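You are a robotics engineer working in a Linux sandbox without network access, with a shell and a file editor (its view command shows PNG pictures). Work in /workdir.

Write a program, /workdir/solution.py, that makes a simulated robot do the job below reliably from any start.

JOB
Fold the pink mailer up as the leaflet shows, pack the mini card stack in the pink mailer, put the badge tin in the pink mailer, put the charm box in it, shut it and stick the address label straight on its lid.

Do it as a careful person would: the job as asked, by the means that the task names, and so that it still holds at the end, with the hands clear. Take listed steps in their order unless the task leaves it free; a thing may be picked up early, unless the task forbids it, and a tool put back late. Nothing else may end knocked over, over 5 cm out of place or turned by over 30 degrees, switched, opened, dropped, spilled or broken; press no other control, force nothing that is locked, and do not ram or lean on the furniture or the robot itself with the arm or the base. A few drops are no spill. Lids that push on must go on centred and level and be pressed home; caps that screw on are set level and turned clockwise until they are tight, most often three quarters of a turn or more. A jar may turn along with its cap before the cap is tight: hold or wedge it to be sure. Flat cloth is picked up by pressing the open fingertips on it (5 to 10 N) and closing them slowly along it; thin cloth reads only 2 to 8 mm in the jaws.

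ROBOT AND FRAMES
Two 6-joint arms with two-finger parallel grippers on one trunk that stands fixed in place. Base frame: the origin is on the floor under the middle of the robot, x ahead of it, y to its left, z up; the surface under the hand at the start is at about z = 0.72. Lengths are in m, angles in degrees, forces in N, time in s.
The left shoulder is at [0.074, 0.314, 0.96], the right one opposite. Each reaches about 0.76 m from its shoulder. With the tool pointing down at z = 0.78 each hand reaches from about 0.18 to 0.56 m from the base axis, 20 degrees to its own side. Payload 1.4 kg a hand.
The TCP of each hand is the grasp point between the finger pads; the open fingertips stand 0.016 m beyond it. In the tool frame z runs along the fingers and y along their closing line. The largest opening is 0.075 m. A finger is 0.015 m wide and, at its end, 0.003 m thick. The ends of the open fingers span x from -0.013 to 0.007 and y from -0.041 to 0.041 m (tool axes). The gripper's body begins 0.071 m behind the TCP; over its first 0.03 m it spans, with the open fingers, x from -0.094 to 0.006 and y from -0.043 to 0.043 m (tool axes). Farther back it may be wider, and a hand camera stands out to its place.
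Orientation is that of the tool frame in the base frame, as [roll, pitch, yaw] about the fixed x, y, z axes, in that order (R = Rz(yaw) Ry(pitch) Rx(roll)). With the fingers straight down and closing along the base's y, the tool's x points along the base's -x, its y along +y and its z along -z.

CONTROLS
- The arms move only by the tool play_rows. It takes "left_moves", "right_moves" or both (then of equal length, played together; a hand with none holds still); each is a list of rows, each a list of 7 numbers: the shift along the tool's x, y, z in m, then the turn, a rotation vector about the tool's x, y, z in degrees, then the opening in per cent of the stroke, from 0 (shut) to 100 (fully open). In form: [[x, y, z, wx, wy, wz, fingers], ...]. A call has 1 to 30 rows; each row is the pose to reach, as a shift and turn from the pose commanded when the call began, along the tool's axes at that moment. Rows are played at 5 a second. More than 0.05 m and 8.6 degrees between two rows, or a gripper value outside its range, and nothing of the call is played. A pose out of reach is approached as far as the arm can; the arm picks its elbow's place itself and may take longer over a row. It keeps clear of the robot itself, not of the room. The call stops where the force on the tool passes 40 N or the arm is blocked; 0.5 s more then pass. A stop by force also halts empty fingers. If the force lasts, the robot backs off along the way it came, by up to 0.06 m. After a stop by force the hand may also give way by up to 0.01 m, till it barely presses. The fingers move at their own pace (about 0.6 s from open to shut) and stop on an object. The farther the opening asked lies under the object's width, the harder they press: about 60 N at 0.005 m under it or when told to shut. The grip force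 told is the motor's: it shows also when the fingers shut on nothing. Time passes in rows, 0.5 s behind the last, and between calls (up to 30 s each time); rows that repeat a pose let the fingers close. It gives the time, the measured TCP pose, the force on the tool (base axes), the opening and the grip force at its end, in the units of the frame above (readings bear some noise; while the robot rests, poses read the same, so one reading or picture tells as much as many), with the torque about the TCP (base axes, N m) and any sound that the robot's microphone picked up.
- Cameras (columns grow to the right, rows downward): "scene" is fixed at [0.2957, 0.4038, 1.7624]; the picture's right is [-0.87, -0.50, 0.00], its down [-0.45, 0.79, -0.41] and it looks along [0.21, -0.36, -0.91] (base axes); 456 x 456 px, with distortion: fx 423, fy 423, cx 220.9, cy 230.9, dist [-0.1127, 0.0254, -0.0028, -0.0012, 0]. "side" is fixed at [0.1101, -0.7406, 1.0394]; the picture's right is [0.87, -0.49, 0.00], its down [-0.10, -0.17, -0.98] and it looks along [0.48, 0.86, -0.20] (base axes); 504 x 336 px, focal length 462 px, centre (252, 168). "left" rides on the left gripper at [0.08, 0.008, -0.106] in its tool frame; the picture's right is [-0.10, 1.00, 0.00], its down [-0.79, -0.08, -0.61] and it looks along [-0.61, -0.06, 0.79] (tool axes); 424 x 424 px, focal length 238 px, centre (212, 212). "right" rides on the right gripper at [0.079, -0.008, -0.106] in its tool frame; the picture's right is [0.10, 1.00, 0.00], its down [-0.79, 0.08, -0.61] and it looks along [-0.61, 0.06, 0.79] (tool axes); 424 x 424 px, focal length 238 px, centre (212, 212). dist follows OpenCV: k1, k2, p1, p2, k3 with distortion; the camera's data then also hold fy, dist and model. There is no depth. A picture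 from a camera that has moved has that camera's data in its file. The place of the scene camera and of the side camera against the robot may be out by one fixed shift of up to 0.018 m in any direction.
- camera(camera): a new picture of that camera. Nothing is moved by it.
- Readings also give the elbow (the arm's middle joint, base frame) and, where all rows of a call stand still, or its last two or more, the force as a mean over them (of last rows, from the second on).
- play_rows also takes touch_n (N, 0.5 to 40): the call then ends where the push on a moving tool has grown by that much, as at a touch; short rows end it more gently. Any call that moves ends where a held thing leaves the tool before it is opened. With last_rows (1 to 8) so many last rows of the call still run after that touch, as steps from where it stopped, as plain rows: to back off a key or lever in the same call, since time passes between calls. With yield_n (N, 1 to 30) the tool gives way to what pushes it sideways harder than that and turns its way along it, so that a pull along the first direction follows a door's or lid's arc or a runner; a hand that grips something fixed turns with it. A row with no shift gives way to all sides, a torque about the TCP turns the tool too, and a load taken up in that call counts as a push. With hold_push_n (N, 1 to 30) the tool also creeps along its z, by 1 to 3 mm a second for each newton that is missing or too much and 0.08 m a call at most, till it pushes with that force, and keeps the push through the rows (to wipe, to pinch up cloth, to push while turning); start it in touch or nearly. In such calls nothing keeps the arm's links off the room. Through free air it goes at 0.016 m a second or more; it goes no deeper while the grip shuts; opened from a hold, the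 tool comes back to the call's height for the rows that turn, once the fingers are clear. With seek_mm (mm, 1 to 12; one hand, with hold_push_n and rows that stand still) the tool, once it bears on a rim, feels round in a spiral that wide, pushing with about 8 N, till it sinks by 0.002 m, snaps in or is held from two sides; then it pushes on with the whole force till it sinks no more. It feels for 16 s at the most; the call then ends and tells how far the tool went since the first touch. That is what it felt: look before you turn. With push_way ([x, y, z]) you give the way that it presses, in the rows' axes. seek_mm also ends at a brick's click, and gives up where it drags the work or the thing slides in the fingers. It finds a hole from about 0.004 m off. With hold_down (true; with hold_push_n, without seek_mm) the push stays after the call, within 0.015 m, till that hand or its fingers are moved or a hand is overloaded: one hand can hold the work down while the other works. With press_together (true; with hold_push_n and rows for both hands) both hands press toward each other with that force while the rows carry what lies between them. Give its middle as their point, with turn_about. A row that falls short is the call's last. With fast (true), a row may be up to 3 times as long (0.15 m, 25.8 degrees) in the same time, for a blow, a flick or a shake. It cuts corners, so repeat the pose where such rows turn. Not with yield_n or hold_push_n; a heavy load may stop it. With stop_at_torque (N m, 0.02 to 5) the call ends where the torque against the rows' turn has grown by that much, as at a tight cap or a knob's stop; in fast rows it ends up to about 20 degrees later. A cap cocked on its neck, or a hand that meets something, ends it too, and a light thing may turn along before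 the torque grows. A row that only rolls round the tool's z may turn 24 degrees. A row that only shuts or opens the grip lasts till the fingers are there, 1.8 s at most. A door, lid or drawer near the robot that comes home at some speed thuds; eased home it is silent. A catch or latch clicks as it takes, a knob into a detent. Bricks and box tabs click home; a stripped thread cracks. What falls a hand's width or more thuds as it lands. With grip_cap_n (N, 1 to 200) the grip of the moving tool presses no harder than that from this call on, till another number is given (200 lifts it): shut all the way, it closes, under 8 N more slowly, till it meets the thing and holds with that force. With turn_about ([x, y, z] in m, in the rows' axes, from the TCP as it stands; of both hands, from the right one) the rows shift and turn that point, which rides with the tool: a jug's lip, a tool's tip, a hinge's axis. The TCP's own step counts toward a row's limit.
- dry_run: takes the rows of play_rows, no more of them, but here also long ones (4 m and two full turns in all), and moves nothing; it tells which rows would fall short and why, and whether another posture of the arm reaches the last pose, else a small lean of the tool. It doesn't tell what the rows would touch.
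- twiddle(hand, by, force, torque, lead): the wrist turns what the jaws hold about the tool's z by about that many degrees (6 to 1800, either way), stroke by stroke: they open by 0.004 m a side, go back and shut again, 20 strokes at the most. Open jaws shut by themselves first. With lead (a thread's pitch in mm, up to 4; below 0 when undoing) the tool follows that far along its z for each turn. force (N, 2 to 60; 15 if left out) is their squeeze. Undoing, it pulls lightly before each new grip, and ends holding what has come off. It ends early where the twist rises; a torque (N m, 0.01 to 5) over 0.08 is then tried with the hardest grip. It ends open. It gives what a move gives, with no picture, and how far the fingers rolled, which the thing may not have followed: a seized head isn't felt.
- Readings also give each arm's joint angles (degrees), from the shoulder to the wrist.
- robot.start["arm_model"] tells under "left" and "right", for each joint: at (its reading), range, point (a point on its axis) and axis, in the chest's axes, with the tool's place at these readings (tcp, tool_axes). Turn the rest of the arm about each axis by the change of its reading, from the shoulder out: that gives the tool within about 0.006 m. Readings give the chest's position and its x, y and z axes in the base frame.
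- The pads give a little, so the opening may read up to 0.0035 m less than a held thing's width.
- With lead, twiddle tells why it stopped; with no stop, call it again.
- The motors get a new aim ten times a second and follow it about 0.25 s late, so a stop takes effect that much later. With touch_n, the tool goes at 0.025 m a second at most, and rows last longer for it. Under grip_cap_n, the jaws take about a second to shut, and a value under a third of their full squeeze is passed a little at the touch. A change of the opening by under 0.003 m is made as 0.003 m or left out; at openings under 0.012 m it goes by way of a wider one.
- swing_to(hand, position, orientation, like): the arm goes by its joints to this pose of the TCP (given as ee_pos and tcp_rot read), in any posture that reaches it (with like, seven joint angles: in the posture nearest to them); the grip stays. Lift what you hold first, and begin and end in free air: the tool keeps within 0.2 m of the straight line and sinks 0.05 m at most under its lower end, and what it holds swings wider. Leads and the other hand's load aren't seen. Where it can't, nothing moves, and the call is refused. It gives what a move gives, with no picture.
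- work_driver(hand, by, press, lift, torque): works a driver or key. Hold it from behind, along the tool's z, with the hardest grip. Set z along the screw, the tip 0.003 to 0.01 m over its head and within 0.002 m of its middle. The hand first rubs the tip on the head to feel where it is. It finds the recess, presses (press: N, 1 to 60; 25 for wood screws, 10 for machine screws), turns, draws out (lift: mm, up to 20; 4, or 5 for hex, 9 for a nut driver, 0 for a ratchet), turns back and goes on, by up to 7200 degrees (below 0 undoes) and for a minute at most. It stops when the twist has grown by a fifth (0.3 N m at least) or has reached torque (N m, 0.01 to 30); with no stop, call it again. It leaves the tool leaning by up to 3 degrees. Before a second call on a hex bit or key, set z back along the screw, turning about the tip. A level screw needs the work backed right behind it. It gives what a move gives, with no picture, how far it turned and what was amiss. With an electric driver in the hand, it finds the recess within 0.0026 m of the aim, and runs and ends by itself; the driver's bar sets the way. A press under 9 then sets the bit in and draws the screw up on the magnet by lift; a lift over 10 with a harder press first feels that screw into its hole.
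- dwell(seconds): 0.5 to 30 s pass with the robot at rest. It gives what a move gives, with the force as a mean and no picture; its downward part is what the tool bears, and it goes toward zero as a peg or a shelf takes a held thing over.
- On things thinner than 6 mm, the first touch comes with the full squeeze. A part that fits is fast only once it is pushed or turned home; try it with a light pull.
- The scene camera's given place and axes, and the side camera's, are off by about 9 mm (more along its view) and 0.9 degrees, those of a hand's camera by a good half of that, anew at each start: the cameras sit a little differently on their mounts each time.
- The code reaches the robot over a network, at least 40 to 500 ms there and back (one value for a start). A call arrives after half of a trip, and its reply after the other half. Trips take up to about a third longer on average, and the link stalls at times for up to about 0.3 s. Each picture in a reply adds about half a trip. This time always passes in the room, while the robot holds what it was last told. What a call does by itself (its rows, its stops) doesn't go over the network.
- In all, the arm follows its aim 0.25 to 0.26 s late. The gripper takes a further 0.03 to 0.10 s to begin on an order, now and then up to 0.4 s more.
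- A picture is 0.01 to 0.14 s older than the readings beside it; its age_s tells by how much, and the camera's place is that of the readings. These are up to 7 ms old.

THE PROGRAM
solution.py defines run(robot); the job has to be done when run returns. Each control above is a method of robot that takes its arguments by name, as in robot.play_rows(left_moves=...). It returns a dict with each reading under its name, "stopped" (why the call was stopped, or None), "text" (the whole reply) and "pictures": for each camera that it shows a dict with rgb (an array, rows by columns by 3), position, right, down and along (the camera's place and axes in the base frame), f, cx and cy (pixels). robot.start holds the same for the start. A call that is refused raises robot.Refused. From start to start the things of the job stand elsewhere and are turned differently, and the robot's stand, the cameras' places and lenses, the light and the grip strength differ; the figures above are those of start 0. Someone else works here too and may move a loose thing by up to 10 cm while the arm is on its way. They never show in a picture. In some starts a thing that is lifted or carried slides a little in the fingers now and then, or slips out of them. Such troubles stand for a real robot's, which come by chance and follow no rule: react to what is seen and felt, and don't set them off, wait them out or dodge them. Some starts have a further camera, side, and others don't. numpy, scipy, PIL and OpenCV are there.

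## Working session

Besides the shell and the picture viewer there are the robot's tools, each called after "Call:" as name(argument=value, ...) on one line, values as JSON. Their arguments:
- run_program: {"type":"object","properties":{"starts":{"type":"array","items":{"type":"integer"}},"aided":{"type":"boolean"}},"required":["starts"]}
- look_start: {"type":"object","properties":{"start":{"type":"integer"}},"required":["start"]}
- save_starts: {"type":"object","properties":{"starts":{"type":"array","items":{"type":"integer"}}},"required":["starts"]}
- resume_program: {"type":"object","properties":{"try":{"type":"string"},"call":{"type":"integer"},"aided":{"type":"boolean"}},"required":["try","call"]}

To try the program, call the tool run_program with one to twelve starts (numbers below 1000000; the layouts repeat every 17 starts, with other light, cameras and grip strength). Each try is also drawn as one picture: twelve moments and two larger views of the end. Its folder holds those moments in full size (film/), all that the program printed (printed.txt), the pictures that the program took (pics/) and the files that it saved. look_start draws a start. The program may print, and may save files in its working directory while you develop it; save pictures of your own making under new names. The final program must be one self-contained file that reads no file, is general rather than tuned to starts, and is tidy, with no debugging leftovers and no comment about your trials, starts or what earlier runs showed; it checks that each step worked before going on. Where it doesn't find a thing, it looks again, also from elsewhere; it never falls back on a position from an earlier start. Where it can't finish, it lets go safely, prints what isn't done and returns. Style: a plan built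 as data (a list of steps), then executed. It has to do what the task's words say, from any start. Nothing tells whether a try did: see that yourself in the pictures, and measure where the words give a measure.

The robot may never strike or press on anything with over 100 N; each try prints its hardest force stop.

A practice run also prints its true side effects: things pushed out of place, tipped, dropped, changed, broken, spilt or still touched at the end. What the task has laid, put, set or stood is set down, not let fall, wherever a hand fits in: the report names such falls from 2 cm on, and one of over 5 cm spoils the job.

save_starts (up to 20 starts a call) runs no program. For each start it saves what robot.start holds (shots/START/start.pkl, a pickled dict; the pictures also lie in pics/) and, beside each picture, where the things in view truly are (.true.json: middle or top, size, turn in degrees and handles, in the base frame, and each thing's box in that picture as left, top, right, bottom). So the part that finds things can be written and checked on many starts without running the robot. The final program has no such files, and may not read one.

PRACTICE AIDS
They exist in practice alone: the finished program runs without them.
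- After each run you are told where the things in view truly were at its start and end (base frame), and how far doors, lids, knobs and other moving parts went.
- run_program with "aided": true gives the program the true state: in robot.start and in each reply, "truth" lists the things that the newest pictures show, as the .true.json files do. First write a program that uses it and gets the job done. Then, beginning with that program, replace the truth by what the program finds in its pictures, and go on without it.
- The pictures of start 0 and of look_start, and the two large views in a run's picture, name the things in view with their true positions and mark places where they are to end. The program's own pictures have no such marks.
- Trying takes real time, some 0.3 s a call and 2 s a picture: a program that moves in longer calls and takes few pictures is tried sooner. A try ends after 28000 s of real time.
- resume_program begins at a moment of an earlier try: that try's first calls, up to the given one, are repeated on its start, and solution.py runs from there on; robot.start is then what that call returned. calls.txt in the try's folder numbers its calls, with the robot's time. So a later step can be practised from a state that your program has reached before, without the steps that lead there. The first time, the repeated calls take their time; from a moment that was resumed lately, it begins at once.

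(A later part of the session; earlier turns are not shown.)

```bash
cd /workdir && cat src/a_geom.py src/b_arm.py
```

```text
"""Fold the pink mailer, pack it, shut it and label it.

Lengths are in millimetres, angles in degrees, forces in newtons; poses are 4 x 4 matrices.
The mailer's own frame has x toward the lid, y to the left and z up from the table.
"""
from collections import namedtuple

import cv2
import numpy as np
from scipy.ndimage import map_coordinates
from scipy.spatial.transform import Rotation

TABLE = 720.0
CARD = 3.0
LEFT, RIGHT = 1, -1
FRONT, BACK = -1, 1
SIDE = {LEFT: "left", RIGHT: "right"}
END = {FRONT: "front", BACK: "back"}


class Trouble(Exception):
    """A step could not be carried out or did not have its effect."""


# ---------------------------------------------------------------- geometry

def vec(*values):
    return np.array(values, float)


def sin(angle):
    return np.sin(np.radians(angle))


def cos(angle):
    return np.cos(np.radians(angle))


def atan(y, x):
    return np.degrees(np.arctan2(y, x))


def wrap(angle, period=360):
    return (angle + period / 2) % period - period / 2


def unit(v):
    return v / np.linalg.norm(v, axis=-1, keepdims=True)


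def turn(axis, angle):
    """Rotation(s) about the x (0), y (1) or z (2) axis."""
    i, j = (axis + 1) % 3, (axis + 2) % 3
    pose = np.tile(np.eye(4), np.shape(angle) + (1, 1))
    pose[..., i, i] = pose[..., j, j] = cos(angle)
    pose[..., j, i] = sin(angle)
    pose[..., i, j] = -sin(angle)
    return pose


def shift(x=0.0, y=0.0, z=0.0):
    pose = np.tile(np.eye(4), np.broadcast(x, y, z).shape + (1, 1))
    pose[..., 0, 3], pose[..., 1, 3], pose[..., 2, 3] = x, y, z
    return pose


def pose_of(six):
    """Pose from a shift and a rotation vector."""
    pose = shift(*six[:3])
    pose[:3, :3] = Rotation.from_rotvec(six[3:], degrees=True).as_matrix()
    return pose


def six_of(pose):
    return np.r_[pose[:3, 3], Rotation.from_matrix(pose[:3, :3]).as_rotvec(degrees=True)]


def apply(pose, points):
    return np.asarray(points, float) @ np.swapaxes(pose[..., :3, :3], -1, -2) + (
        pose[..., None, :3, 3] if np.ndim(points) > 1 else pose[..., :3, 3])


def about(point, rotation):
    return shift(*point) @ rotation @ shift(*-np.asarray(point, float))


def flat_pose(x, y, heading, z=TABLE):
    return shift(x, y, z) @ turn(2, heading)


def heading_of(pose):
    return atan(pose[1, 0], pose[0, 0])


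def attitude(fin, toward=0.0, lean=0.0):
    """Fingers down with the gripper's body toward `fin`, then tipped by `lean` toward `toward`."""
    return turn(2, toward) @ turn(1, -np.asarray(lean)) @ turn(2, np.subtract(fin, toward)) @ turn(1, 180)


def grid(*ranges):
    """All combinations of the given values, one array for each range."""
    return [a.ravel() for a in np.meshgrid(*[np.asarray(r, float) for r in ranges], indexing="ij")]


inv = np.linalg.inv


# ---------------------------------------------------------------- the mailer

Panel = namedtuple("Panel", "parent hinge outline")
HALF_DEPTH, WALL_HEIGHT, LID_DEPTH = 51.5, 63.3, 99.8
EAR_HINGE, OUTER_HINGE, WING_HINGE = 84.9, 88.25, 77.3
CHAIN_END = 218.6


def mailer_panels():
    """Each panel's hinge on its parent, and its outline (out from the hinge, along the hinge)."""
    def strip(length, near, far=None):
        return [(0, -near), (length, -(far or near)), (length, far or near), (0, near)]

    def mirrored(outline, sign):
        return [(u, sign * v) for u, v in outline][::sign]

    ear = [(0, 3.3), (43, 3.3), (47, 7), (47, 44.8), (21.2, 59.7), (0, 59.7)]
    wing = [(0, 0.8), (12, 5.4), (24, 11.2), (38, 23.6), (53.4, 43.6), (53.4, 73.3), (0, 92.5)]
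    tuck = [(0, -72.5), (38.5, -72.5), (50.5, -67.5), (55.5, -55.5), (55.5, 55.5), (50.5, 67.5), (38.5, 72.5), (0, 72.5)]
    table = [
        ("base", None, (0, 0, 0), [(u - HALF_DEPTH, v) for u, v in strip(2 * HALF_DEPTH, OUTER_HINGE)]),
        ("front wall", "base", (-HALF_DEPTH, 0, 180), strip(62.5, EAR_HINGE)),
        ("back wall", "base", (HALF_DEPTH, 0, 0), strip(WALL_HEIGHT, EAR_HINGE)),
        ("lid", "back wall", (WALL_HEIGHT, 0, 0), strip(LID_DEPTH, WING_HINGE)),
        ("tuck flap", "lid", (LID_DEPTH, 0, 0), tuck)]
    for s, side in SIDE.items():
        table += [(f"{side} {end} ear", f"{end} wall", (0, e * s * EAR_HINGE, e * s * 90), mirrored(ear, -e * s))
                  for e, end in END.items()]
        table += [
            (f"{side} outer wall", "base", (0, s * OUTER_HINGE, s * 90), strip(63, 53)),
            (f"{side} wall top", f"{side} outer wall", (63, 0, 0), strip(7, 49)),
            (f"{side} inner wall", f"{side} wall top", (7, 0, 0), strip(60.4, 49, 46)),
            (f"{side} lid wing", "lid", (0, s * WING_HINGE, s * 90), mirrored(wing, -s))]
    return {name: Panel(parent, flat_pose(*hinge, z=0 if parent else CARD / 2), np.array(outline, float))
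            for name, parent, hinge, outline in table}


PANELS = mailer_panels()


class Mailer:
    """Where the mailer stands and how far each of its hinges is folded."""

    def __init__(self, pose, angles=None):
        self.pose = pose
        self.angles = {**dict.fromkeys(PANELS, 0.0), **(angles or {})}

    def folded(self, angles, pose=None):
        return Mailer(self.pose if pose is None else pose, {**self.angles, **angles})

    def frames(self):
        frames = {None: self.pose}
        for name, panel in PANELS.items():
            frames[name] = frames[panel.parent] @ panel.hinge @ turn(1, -self.angles[name])
        del frames[None]
        return frames

    def point(self, panel, out, along, above=0.0):
        """A point given on a panel; `above` counts from the card's middle toward its inner face."""
        return apply(self.frames()[panel], vec(out, along, above))

    def distance(self, points, without=()):
        nearest = np.full(points.shape[:-1], np.inf)
        for name, frame in self.frames().items():
            if name not in without:
                outline = PANELS[name].outline
                normals = unit(np.roll(outline, -1, 0) - outline)[:, ::-1] * (1, -1)
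                local = (points - frame[:3, 3]) @ frame[:3, :3]
                beside = (local[..., :2] @ normals.T - (normals * outline).sum(1)).max(-1)
                nearest = np.minimum(nearest, np.hypot(np.maximum(beside, 0), local[..., 2]))
        return nearest - CARD / 2


class Block:
    """An upright box that the arms have to keep clear of."""

    def __init__(self, pose, size):
        self.pose, self.size = pose, np.asarray(size, float)

    def distance(self, points):
        beyond = np.abs((points - self.pose[:3, 3]) @ self.pose[:3, :3]) - self.size / 2
        return np.linalg.norm(np.maximum(beyond, 0), axis=-1) + np.minimum(beyond.max(-1), 0)
# ---------------------------------------------------------------- the arms

JOINTS = [0, 1, 3, 4, 5, 6]
JOINT_RANGE = np.array([[-148, -88, 2, -88, 2, -118], [173, 118, 175, 88, 178, 118]], float)
JOINT_STIFFNESS = vec(80, 80, 80, 20, 20, 20) * 1000 * np.pi / 180
JOINT_FRICTION = vec(0.27, 0.68, 0.42, 0.4, 0.5, 0.4)
JOINT_SAG = vec(0, 0.025, 0.076, 0.464, 0.229, 0) / 1000
JOINT_PLAY = vec(0, 0.12, 0.08, 0.15, 0.33, 0)
UPPER_ARM, FOREARM, WRIST, TOOL = vec(0, 0, 264), vec(245, 0, 60), vec(74, 0, 0), vec(44, 0, 166.4)
OPEN = 75.0
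FINGERTIP = vec(1, 0, 16)
BEAM = Block(shift(55, 0, 850), (220, 800, 50))

Way = namedtuple("Way", "pose grip force", defaults=(None, (0, 0, 0)))


def gripper_balls(opening, side):
    """Centres and radii of balls that fill the gripper; the first FINGER_BALLS are the ends of the fingers."""
    finger = [(1, 13, 2), (2, 4, 3), (-10, 0, 2), (2, -5, 4.5), (-18, -13, 2.5), (1, -14, 5.5),
              (0, -25, 7), (-28, -25, 3), (-14, -25, 5), (-2, -38, 9), (-25, -40, 7), (-52, -37, 3),
              (-3, -49, 10), (-50, -49, 6), (-80, -46, 3), (-90, -53, 4)]
    balls = [(x, s * (opening / 2 + r), z, r) for x, z, r in finger for s in (1, -1)]
    balls += [(x, y, -69, 15) for x in (-7, -32, -56, -81) for y in (-30, 0, 30)]
    balls += [(-44, 0, -110, 31), (-44, 0, -140, 31), (10, 8 * side, -122, 8), (35, 8 * side, -118, 8),
              (60, 8 * side, -114, 8), (85, 8 * side, -111, 18)]
    balls = np.array(balls, float)
    return balls[:, :3], balls[:, 3]


FINGER_BALLS = 18


class Arm:
    """One arm: its kinematics as read and as calibrated, and what it was last told."""

    def __init__(self, side, start):
        self.side, self.name = side, SIDE[side]
        self.foot = shift(*1000 * np.add(start["chest position"], start["arm_model"][self.name]["point"][0]))
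        self.foot[2, 3] = 1000 * start["chest position"][2]
        self.signs = vec(-side, 1, 1, 1, side, -side)
        self.errors = np.zeros(18)      # joint offsets, the foot's pose, the camera's pose on the tool
        self.read(start)
        self.command, self.aim = self.reading, self.joints
        self.grip, self.force, self.drift = min(OPEN, self.width), np.zeros(3), np.zeros(6)

    def read(self, reply):
        self.reading = shift(*1000 * np.array(reply[self.name + "_ee_pos"]))
        self.reading[:3, :3] = Rotation.from_euler("xyz", reply[self.name + "_tcp_rot"], degrees=True).as_matrix()
        self.joints = self.inverse(self.reading)[0]
        self.width = 1000 * reply[self.name + "_grip_width"]
        self.load = np.array(reply[self.name + "_contact_force"])

    def links(self, joints):
        """Frames of the six links and of the tool, as the motors reckon them."""
        a = np.moveaxis((joints - vec(0, 0, 90, 0, 90, 0)) * self.signs, -1, 0)
        frames = [self.foot @ turn(2, a[0])]
        for offset, axis, angle in zip((vec(20, 0, 0), UPPER_ARM, FOREARM, WRIST, np.zeros(3)), (1, 1, 1, 2, 0), a[1:]):
            frames.append(frames[-1] @ shift(*offset) @ turn(axis, angle))
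        return frames + [frames[-1] @ turn(1, 90) @ shift(*TOOL)]

    def inverse(self, pose):
        """Joint angles for tool poses as the motors reckon them, and how far these stay inside the arm's range."""
        wrist = inv(self.foot) @ pose @ shift(*-TOOL) @ turn(1, -90)
        swing = atan(wrist[..., 1, 3], wrist[..., 0, 3])
        m = turn(2, -swing) @ wrist
        pitch = atan(-m[..., 2, 0], m[..., 0, 0])
        pitch = np.where(pitch < -120, pitch + 360, pitch)
        out, up = m[..., 0, 3] - 20 - WRIST[0] * cos(pitch), m[..., 2, 3] + WRIST[0] * sin(pitch)
        upper, fore, span = UPPER_ARM[2], np.linalg.norm(FOREARM), np.hypot(out, up)
        bend = np.degrees(np.arccos(np.clip((span ** 2 - upper ** 2 - fore ** 2) / (2 * upper * fore), -1, 1)))
        shoulder = atan(out, up) - atan(fore * sin(bend), upper + fore * cos(bend))
        elbow = bend - atan(FOREARM[0], FOREARM[2])
        joints = np.stack([swing, shoulder, elbow, pitch - shoulder - elbow,
                           np.degrees(np.arcsin(np.clip(m[..., 1, 0], -1, 1))), atan(-m[..., 1, 2], m[..., 1, 1])], -1)
        joints = joints * self.signs + vec(0, 0, 90, 0, 90, 0)
        room = np.minimum(joints - JOINT_RANGE[0], JOINT_RANGE[1] - joints)
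        room[..., 4] -= 12
        return joints, np.minimum(room.min(-1), np.minimum(bend - 18, (upper + fore - span) / 2))

    def torques(self, frames, point, force, first=6):
        """Joint torques of a force at a point that the joints before `first` carry."""
        arms = np.stack([f[..., :3, 3] for f in frames[:6]], -2)
        axes = np.stack([f[..., :3, axis] for f, axis in zip(frames, (2, 1, 1, 1, 2, 0))], -2)
        moments = np.cross(point[..., None, :] - arms, force)
        return (axes * moments).sum(-1) * self.signs * (np.arange(6) < first)

    def sag(self, joints):
        """How far the links hang off their motors under their own weight."""
        f = self.links(joints)
        masses = [(1, UPPER_ARM / 2, 1.3), (2, FOREARM / 2, 0.9), (3, WRIST / 2, 0.45),
                  (6, vec(-44, 0, -170), 0.35), (6, vec(-35, 0, -90), 0.6)]
        weight = sum(self.torques(f, apply(f[i], at), vec(0, 0, -9.81 * kg), min(i + 1, 6)) for i, at, kg in masses)
        return JOINT_SAG * weight + JOINT_PLAY * np.tanh(weight / 100)

    def mounting(self, errors=None):
        return self.foot @ pose_of((self.errors if errors is None else errors)[6:12]) @ inv(self.foot)

    def true_links(self, joints):
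        return [self.mounting() @ f for f in self.links(joints + self.errors[:6] + self.sag(joints))]

    def solve(self, pose):
        """Motor angles that truly bring the tool to these poses, and their room to the limits."""
        joints, room = self.inverse(inv(self.mounting()) @ pose)
        joints = joints - self.errors[:6] - self.sag(joints)
        return joints, np.minimum(room, np.minimum(joints - JOINT_RANGE[0], JOINT_RANGE[1] - joints).min(-1))

    @property
    def pose(self):
        return self.true_links(self.joints)[-1]

    @property
    def target(self):
        return self.true_links(self.aim)[-1]

    def balls(self, joints, opening):
        f = self.true_links(joints)
        centres, radii = gripper_balls(opening, self.side)
        parts = [(f[6], centres, radii),
                 (f[4], [(0, 0, 0), (0, 0, 34)], [31, 31]),
                 (f[3], [(0, -10, 0), (0, 10, 0), (37, 0, 30)], [34, 34, 25]),
                 (f[2], np.linspace((0, 0, 20), FOREARM, 7)[:-1], [42] + [34] * 5)]
        return np.concatenate([apply(p, c) for p, c, _ in parts], -2), np.concatenate([r for _, _, r in parts])

    def compensated(self, joints, force):
        """The command that makes the soft joints reach these angles and push with this force."""
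        self.drift = np.clip(self.drift + (joints - self.aim) / 0.15, -1, 1)
        self.aim, self.force = joints, np.asarray(force, float)
        frames = self.links(joints)
        lead = JOINT_FRICTION * self.drift + self.torques(frames, apply(frames[6], FINGERTIP), self.force) / JOINT_STIFFNESS
        return self.links(np.clip(joints + lead, JOINT_RANGE[0] + 0.5, JOINT_RANGE[1] - 0.5))[-1]
```

```bash
cd /workdir && cat src/c_cell.py src/x_dev.py src/y1.py
```

```text
# ---------------------------------------------------------------- moving

Stage = namedtuple("Stage", "poses opening mailer touches", defaults=((),))
PARK = {s: shift(320, s * 400, 950) @ attitude(0) for s in SIDE}


def placed(attitudes, point, tool_point=FINGERTIP):
    """Tool poses with these attitudes that put a point of the tool at a point of the room."""
    poses = np.array(attitudes)
    poses[..., :3, 3] = point - poses[..., :3, :3] @ tool_point
    return poses


class Cell:
    """The robot and what is known of the things round it."""

    def __init__(self, robot):
        self.robot = robot
        self.arms = {side: Arm(side, robot.start) for side in SIDE}
        self.mailer = None
        self.blocks = {}
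        self.sounds = []

    def call(self, control, **arguments):
        reply = getattr(self.robot, control)(**arguments)
        if "time_s" in reply:
            for arm in self.arms.values():
                arm.read(reply)
        self.sounds += [reply["sound"]] if reply.get("sound") else []
        return reply

    def wait(self, seconds):
        self.call("dwell", seconds=seconds)

    def anchor(self, side):
        """Make the commanded pose the one where the hand is, after a call that did not run to its end."""
        arm = self.arms[side]
        arm.command, arm.aim, arm.force, arm.drift = arm.reading, arm.joints, np.zeros(3), np.zeros(6)
        try:
            self.call("swing_to", hand=arm.name, position=(arm.command[:3, 3] / 1000).tolist(),
                      orientation=Rotation.from_matrix(arm.command[:3, :3]).as_euler("xyz", degrees=True).tolist())
        except self.robot.Refused:
            pass

    def play(self, tracks, **options):
        """Play, for one hand or both, lists of (joint angles, opening, force)."""
        count = max(map(len, tracks.values()))
        limit = vec(49, 8.4) * (3 if options.get("fast") else 1)
        last = {side: self.arms[side].command for side in tracks}
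        rows = []
        for i in range(count):
            steps, grips = {}, {}
            for side, track in tracks.items():
                joints, grips[side], force = track[min(i, len(track) - 1)]
                steps[side] = six_of(inv(last[side]) @ self.arms[side].compensated(joints, force))
            parts = int(max(np.linalg.norm(s.reshape(2, 3), axis=1) @ np.diag(1 / limit) @ e for s in steps.values() for e in np.eye(2))) + 1
            rows += [{side: (last[side] @ pose_of(steps[side] * (k + 1) / parts), grips[side]) for side in tracks} for k in range(parts)]
            last = {side: pose for side, (pose, _) in rows[-1].items()}
        for chunk in (rows[i:i + 30] for i in range(0, len(rows), 30)):
            moves = {}
            for side in tracks:
                arm = self.arms[side]
                moves[arm.name + "_moves"] = [[*(six_of(inv(arm.command) @ row[side][0]) / (1000, 1000, 1000, 1, 1, 1)).tolist(),
                                               float(row[side][1] * 100 / OPEN)] for row in chunk]
            reply = self.call("play_rows", **moves, **options)
            for side, (pose, grip) in chunk[-1].items():
                self.arms[side].command, self.arms[side].grip = pose, grip
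            if reply["stopped"] or any("short" in key for key in reply):
                for side in tracks:
                    self.anchor(side)
                raise Trouble(f"a move ended early ({reply['stopped'] or 'out of reach'})")

    def track(self, side, ways, pace):
        """Rows along straight lines through the ways, `pace` millimetres apart at most."""
        arm = self.arms[side]
        pose, grip, force, rows = arm.target, arm.grip, arm.force, []
        for way in ways:
            goal = pose if way.pose is None else way.pose
            step = six_of(shift(*-FINGERTIP) @ inv(pose) @ goal @ shift(*FINGERTIP))
            push = np.subtract(way.force, force)
            count = int(max(np.linalg.norm(step[:3]) / pace, np.linalg.norm(step[3:]) / min(7, pace), np.linalg.norm(push) / 5) + 0.999) or 1
            new_grip = grip if way.grip is None else way.grip
            for share in np.arange(1, count + 1) / count:
                joints, room = arm.solve(pose @ about(FINGERTIP, pose_of(step * share)))
                if room < -3:
                    raise Trouble(f"the {arm.name} hand cannot reach along its way")
                rows.append((joints, grip + (new_grip - grip) * share, force + push * share))
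            pose, grip, force = goal, new_grip, force + push
        return rows

    def move(self, side, *ways, pace=10, rest=0, **options):
        rows = self.track(side, ways, pace)
        self.play({side: rows + rows[-1:] * rest}, **options)

    def margins(self, side, joints, opening, mailer, touches=()):
        """By how much the arm keeps the distances that it should, for each of several postures."""
        arm, other = self.arms[side], self.arms[-side]
        centres, radii = arm.balls(joints, opening)
        ends = np.arange(len(radii)) < FINGER_BALLS
        theirs, their_radii = other.balls(other.aim, other.grip)
        apart = (centres ** 2).sum(-1)[..., None] + (theirs ** 2).sum(-1) - 2 * centres @ theirs.T
        gaps = {"table": np.where(ends, np.inf, centres[..., 2] - TABLE - 3),
                "beam": BEAM.distance(centres) - 22,
                "other arm": (np.sqrt(np.abs(apart)) - their_radii).min(-1) - 18}
        gaps.update({name: block.distance(centres) - 8 for name, block in self.blocks.items() if name not in touches})
        if mailer is not None:
            gaps["mailer"] = np.concatenate([mailer.distance(centres[..., ends, :], touches) + (6 if touches else 0),
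                                             mailer.distance(centres[..., ~ends, :])], -1)
        return {name: (gap - radii).min(-1) for name, gap in gaps.items()}

    def margin(self, *arguments):
        return np.min(list(self.margins(*arguments).values()), axis=0)

    def choose(self, side, stages, cost=0.0, enough=12.0, least=-6.0):
        """Index of the variant of a move, given stage by stage, that is in reach and keeps clearest of everything."""
        solved = [self.arms[side].solve(stage.poses) for stage in stages]
        room = np.min([r for _, r in solved], axis=0)
        room[np.abs(np.diff([j for j, _ in solved] * (1 if len(stages) > 1 else 2), axis=0)).max((0, 2)) > 100] = -1
        index = np.flatnonzero(room > 1)
        margin = np.full(len(index), enough)
        for stage, (joints, _) in zip(stages, solved):
            if len(index):
                margin = np.minimum(margin, self.margin(side, joints[index], *stage[1:]))
                index, margin = index[margin > least], margin[margin > least]
        if not len(index):
            raise Trouble(f"no clear way for the {SIDE[side]} hand")
        return index[np.argmax(margin + 0.5 * np.minimum(room[index], 8) - np.broadcast_to(cost, room.shape)[index])]

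    def route(self, side, goal, opening):
        """Corners of a path, straight in the joints, that keeps clear of everything."""
        arm = self.arms[side]
        start = arm.aim

        def margins(joints):
            return np.minimum(self.margin(side, joints, opening, self.mailer), arm.true_links(joints)[-1][..., 2, 3] - TABLE - 18)

        def clear(a, b):
            count = int(np.abs(b - a).max() / 2.5) + 2
            path = np.linspace(a, b, count)
            need = np.min([np.full(count, 10.0)] + [m - 2 + 0.5 * np.abs(path - end).max(1) for end, m in ends], axis=0)
            return (margins(path) >= need).all() and (np.abs(path[:, 4] - 90) < 78).all()

        ends = list(zip((start, goal), margins(np.array([start, goal]))))
        if clear(start, goal):
            return [start, goal]
        random = np.random.default_rng(0)
        anchors = np.array([start, goal, (start + goal) / 2, arm.solve(PARK[side])[0]])
        vias = anchors[random.integers(0, 4, 500)] + random.normal(size=(500, 6)) * random.uniform(6, 28, (500, 1))
        vias = np.clip(np.vstack([anchors[3], vias]), JOINT_RANGE[0] + 5, JOINT_RANGE[1] - 5)
        vias = vias[margins(vias) > 15]
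        vias = vias[np.argsort(np.linalg.norm(vias - start, axis=1) + np.linalg.norm(vias - goal, axis=1))]
        outward, inward = [], []
        for via in vias[:150]:
            leaves, arrives = clear(start, via), clear(via, goal)
            if leaves and arrives:
                return [start, via, goal]
            link = next((other for other in (inward if leaves else outward if arrives else [])[:6] if clear(via, other)), None)
            if link is not None:
                return [start, via, link, goal] if leaves else [start, link, via, goal]
            (outward if leaves else inward if arrives else []).append(via)
        raise Trouble(f"no free path for the {arm.name} hand")

    def travel(self, side, pose, grip=None, pace=12):
        """Go through free air to a pose."""
        arm = self.arms[side]
        grip = arm.grip if grip is None else grip
        corners = self.route(side, arm.solve(pose)[0], max(grip, arm.grip))
        rows = []
        for a, b in zip(corners, corners[1:]):
            count = int(np.linalg.norm((b - a) * (1.5, 1.5, 1.5, 1, 1, 0.8)) / pace) + 2
            shares = np.arange(1, count + 1) / count
            rows += [(a + (b - a) * share, grip, np.zeros(3)) for share in 0.5 * shares + 0.25 * (1 - cos(180 * shares))]
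        self.play({side: rows}, fast=True)

    def park(self, side):
        self.travel(side, PARK[side])
# ---- development only
import os, pickle, sys
np.set_printoptions(precision=1, suppress=True, linewidth=200)
OUT=open('out.txt','w')
def say(*a): print(*a,file=OUT); OUT.flush()
START=int(os.getcwd().split('start')[-1]) if 'start' in os.getcwd() else 0
CAL={6:{LEFT:[.2,.3,.3,2.9,-.1,1.8,17.6,2.9,-5,-.3,-.9,-.1],RIGHT:[-.9,.2,0,.9,-2,-2.8,3.9,2.9,-3.4,.1,-.8,-.2]}}
short=lambda n:''.join(w[0] for w in n.split())
LONG={short(n):n for n in PANELS}
def ang(**a): return {LONG[k]:v for k,v in a.items()}
class Dev(Cell):
    n=0; t=0
    def __init__(s,robot):
        s.mock=hasattr(robot,'snap'); s.truth={}; s.shots=[]
        if s.mock: globals().update(JOINT_SAG=np.zeros(6),JOINT_PLAY=np.zeros(6))
        Cell.__init__(s,robot); s.note(robot.start)
        if not s.mock and START%17 in CAL:
            for k in SIDE: s.arms[k].errors[:12]=CAL[START%17][k]
    def note(s,r):
        s.fresh=set()
        for t in r.get('truth') or []: n=t['name'].replace('pink mailer ',''); s.truth[n]=t; s.fresh.add(n)
        s.t=r.get('time_s',s.t)
    def call(s,c,**k):
        r=Cell.call(s,c,**k); s.n+=1; s.note(r)
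        if r.get('sound'): say('   SOUND #%d'%s.n,r['sound'])
        if r.get('stopped') or any('short' in k for k in r): say('   STOP #%d'%s.n,r.get('stopped'),[r[k] for k in r if 'short' in k])
        return r
    def true_mailer(s):
        m=s.truth['pink mailer']; return Mailer(flat_pose(1000*m['centre'][0],1000*m['centre'][1],m['yaw']+90),{n:t['now'] for n,t in s.truth.items() if n in PANELS})
    def cheat(s,*cams):
        for c in cams: s.call('camera',camera=c)
        s.mailer=s.true_mailer()
        l=s.truth.get('address label')
        if l and 'feeder' not in s.blocks: s.blocks['feeder']=Block(flat_pose(1000*l['centre'][0],1000*l['centre'][1],l['yaw']+90)@shift(32,0,38),(144,118,76))
    def show(s,tag,side=None,cam=None,pt=FINGERTIP):
        if cam: s.call('camera',camera=cam)
        m=s.truth['pink mailer']; o=f'#{s.n} t{s.t:.0f} {tag}'
        if side:
            a=s.arms[side]; B=inv(s.mailer.pose); o+=f' tip{apply(B@a.pose,pt)} err{apply(B@a.pose,pt)-apply(B@a.target,pt)} F{B[:3,:3]@a.load} w{a.width:.1f}'
        say(o,'|',np.array(m['centre'])*1000,round(m['yaw']+90,1),m['tilt'],' '.join(f"{short(n)}{'' if n in s.fresh else '~'}={t['now']:.{0 if abs(t['now'])>9 else 1}f}" for n,t in s.truth.items() if 'now' in t and abs(t['now'])>.45))
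    def choose(s,side,stages,cost=0.,**k):
        try: i=Cell.choose(s,side,stages,cost,**k)
        except Trouble:
            sol=[s.arms[side].solve(st.poses) for st in stages]; room=np.min([r for _,r in sol],0); say('   NO WAY: reachable',(room>1).sum(),'of',len(room),'per stage',[(r>1).sum() for _,r in sol],'best room',room.max().round(1))
            if (room>1).any(): i=Cell.choose(s,side,stages,cost,**dict(k,least=-999)); s.explain(side,stages,i)
            raise
        if VERBOSE: s.explain(side,stages,i)
        return i
    def explain(s,side,stages,i):
        w={}; rooms=[]
        for j,st in enumerate(stages):
            q,r=s.arms[side].solve(st.poses[i]); rooms.append(r)
            for n,v in s.margins(side,q,*st[1:]).items():
                if v<w.get(n,(12,))[0]: w[n]=(round(float(v)),j)
        R=(inv(s.mailer.pose)@stages[0].poses[i])[:3,:3] if s.mailer else stages[0].poses[i]; tw,ln=atan(R[1,2],R[0,2]),np.degrees(np.arccos(np.clip(-R[2,2],-1,1))); U=inv(attitude(0,tw,ln))[:3,:3]@R
        say(f'   chose {SIDE[side]}: fin {wrap(-atan(U[1,0],U[0,0])):.0f} toward {tw:.0f} lean {ln:.0f} room {min(rooms):.0f}',w)
VERBOSE=True
def hold_base(c,side,x,y,states=(),force=15):
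    m=c.mailer; fin,toward,lean=grid(range(-180,180,20),range(-180,180,20),range(0,51,10))
    R=m.pose@attitude(fin,toward,lean); spot=apply(m.pose,vec(x,y,CARD))
    down=placed(R,spot); up=down@shift(z=-45)
    away=apply(down,vec(-44,0,-130))[:,1]*side
    i=c.choose(side,[Stage(up,0,m)]+[Stage(down,0,s,('base',)) for s in (m,*states)],cost=0.05*lean-0.08*away)
    c.travel(side,up[i],0); c.move(side,Way(down[i]@shift(z=-10)),pace=12)
    c.move(side,Way(down[i]),Way(None,None,(0,0,-force)),pace=4)
def run(robot):
    c=Dev(robot); c.cheat(); m=c.mailer; B=m.pose; var={6:'A',23:'B',40:'C',57:'D'}[START]; say(var)
    c.park(LEFT); hold_base(c,RIGHT,0,-20); c.show('hold',RIGHT)
    E=CHAIN_END; X=-24
    def xf(y,z,lean,fi=0,fd=0): return Way(B@placed(attitude(75,90,lean),vec(X,y,z),vec(6,0,16)),0,B[:3,:3]@vec(0,-fi,-fd))
    def pf(y,z,lean,fi=0,fd=0,w=40,x=X): return Way(B@placed(attitude(0,-90,lean),vec(x,y,z),vec(1,w/2+3,16)),w,B[:3,:3]@vec(0,-fi,-fd))
    px=vec(6,0,16); pp=vec(1,23,16)
    if var in 'AB':
        c.travel(LEFT,xf(E+16,35,6).pose,0); c.move(LEFT,xf(E+16,8,6)); c.move(LEFT,xf(E+14,0,6,0,2),pace=4); c.show('down',LEFT,pt=px)
        c.move(LEFT,xf(E+10,0,6,2,2),xf(E,0,6,4,2),pace=6); c.show('in',LEFT,pt=px)
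        c.move(LEFT,xf(E,2,6,4),xf(E,8,6,4),xf(E+12,7,6),pace=5); c.show('flick',LEFT,'left',px)
    if var=='A':
        c.move(LEFT,xf(E+12,0,0,0,1),xf(E-3,0,0,3,1),pace=5); c.show('in2',LEFT,pt=px)
        c.move(LEFT,xf(E-2,12,-10,3),xf(E-8,26,-30,2),pace=6); c.show('up',LEFT,'left',px)
        c.move(LEFT,xf(E+20,26,-30),xf(E+20,50,-30)); c.show('off',LEFT,'left',px)
    if var in 'CD':
        pp=vec(1,40.5,16); k=dict(w=75)
        c.travel(LEFT,pf(E+19,35,5,**k).pose,75); c.move(LEFT,pf(E+19,8,5,**k)); c.move(LEFT,pf(E+17,0,5,0,2,**k),pace=4); c.show('down',LEFT,pt=pp)
        c.move(LEFT,pf(E+13,0,5,2,2,**k),pf(E+3,0,5,4,2,**k),pace=6); c.show('in',LEFT,pt=pp)
        c.move(LEFT,pf(E+3,2,5,4,**k),pf(E+3,8,5,4,**k),pf(E+15,7,5,**k),pace=5); c.show('flick',LEFT,'left',pp)
    if var=='D':
        c.move(LEFT,pf(E+15,0,10,0,1,**k),pf(E,0,10,3,1,**k),pace=5); c.show('in2',LEFT,pt=pp)
        c.move(LEFT,pf(E-2,8,25,3,**k),pf(E-14,8,50,1,**k),pace=6); c.show('up',LEFT,'left',pp)
    else:
        if var in 'AB': c.move(LEFT,Way(shift(z=25)@c.arms[LEFT].target)); c.travel(LEFT,pf(E+15,25,55).pose,40)
        pp=vec(1,23,16)
        c.move(LEFT,pf(E+15,8,55)); c.move(LEFT,pf(E+13,0,55,0,1),pace=4); c.show('down2',LEFT,pt=pp)
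        c.move(LEFT,pf(E-6,0,55,1,1),pace=5); c.show('in2',LEFT,'left',pp)
    c.move(LEFT,pf(E-22,3,58,w=20,x=-10),pace=5); c.show('deep',LEFT,'left')
    def grip(a,w=0): return Way(m.folded(ang(lwt=a/2,liw=a/2)).frames()['left inner wall']@shift(50)@turn(1,-90)@turn(2,-90),w)
    c.move(LEFT,grip(32),pace=4,rest=3); c.show('grip',LEFT,'left')
    g=grip(70).pose; c.move(LEFT,*[grip(a) for a in (45,58,70)]); c.show('turn',LEFT,'left')
    c.move(RIGHT,Way(None),Way(c.arms[RIGHT].target@shift(z=-45))); c.park(RIGHT)
    def rock(end,a,dz=0): return Way(B@shift(z=-dz)@about((end*HALF_DEPTH,0,0),turn(1,end*a))@inv(B)@g)
    for end,top in((BACK,50),(FRONT,35)):
        c.move(LEFT,*[rock(end,a,a/10) for a in np.linspace(0,top,6)]); c.wait(4); c.show('rock',LEFT,'scene'); c.show('',None,'side' if 'side' in robot.start['pictures'] else 'right')
        c.move(LEFT,*[rock(end,a) for a in np.linspace(top,0,6)]); c.show('back',LEFT,'scene')
    c.move(LEFT,Way(None,30),rest=2); c.move(LEFT,Way(c.arms[LEFT].target@shift(z=-50))); c.show('free',LEFT,'left'); c.show('',None,'scene')
```

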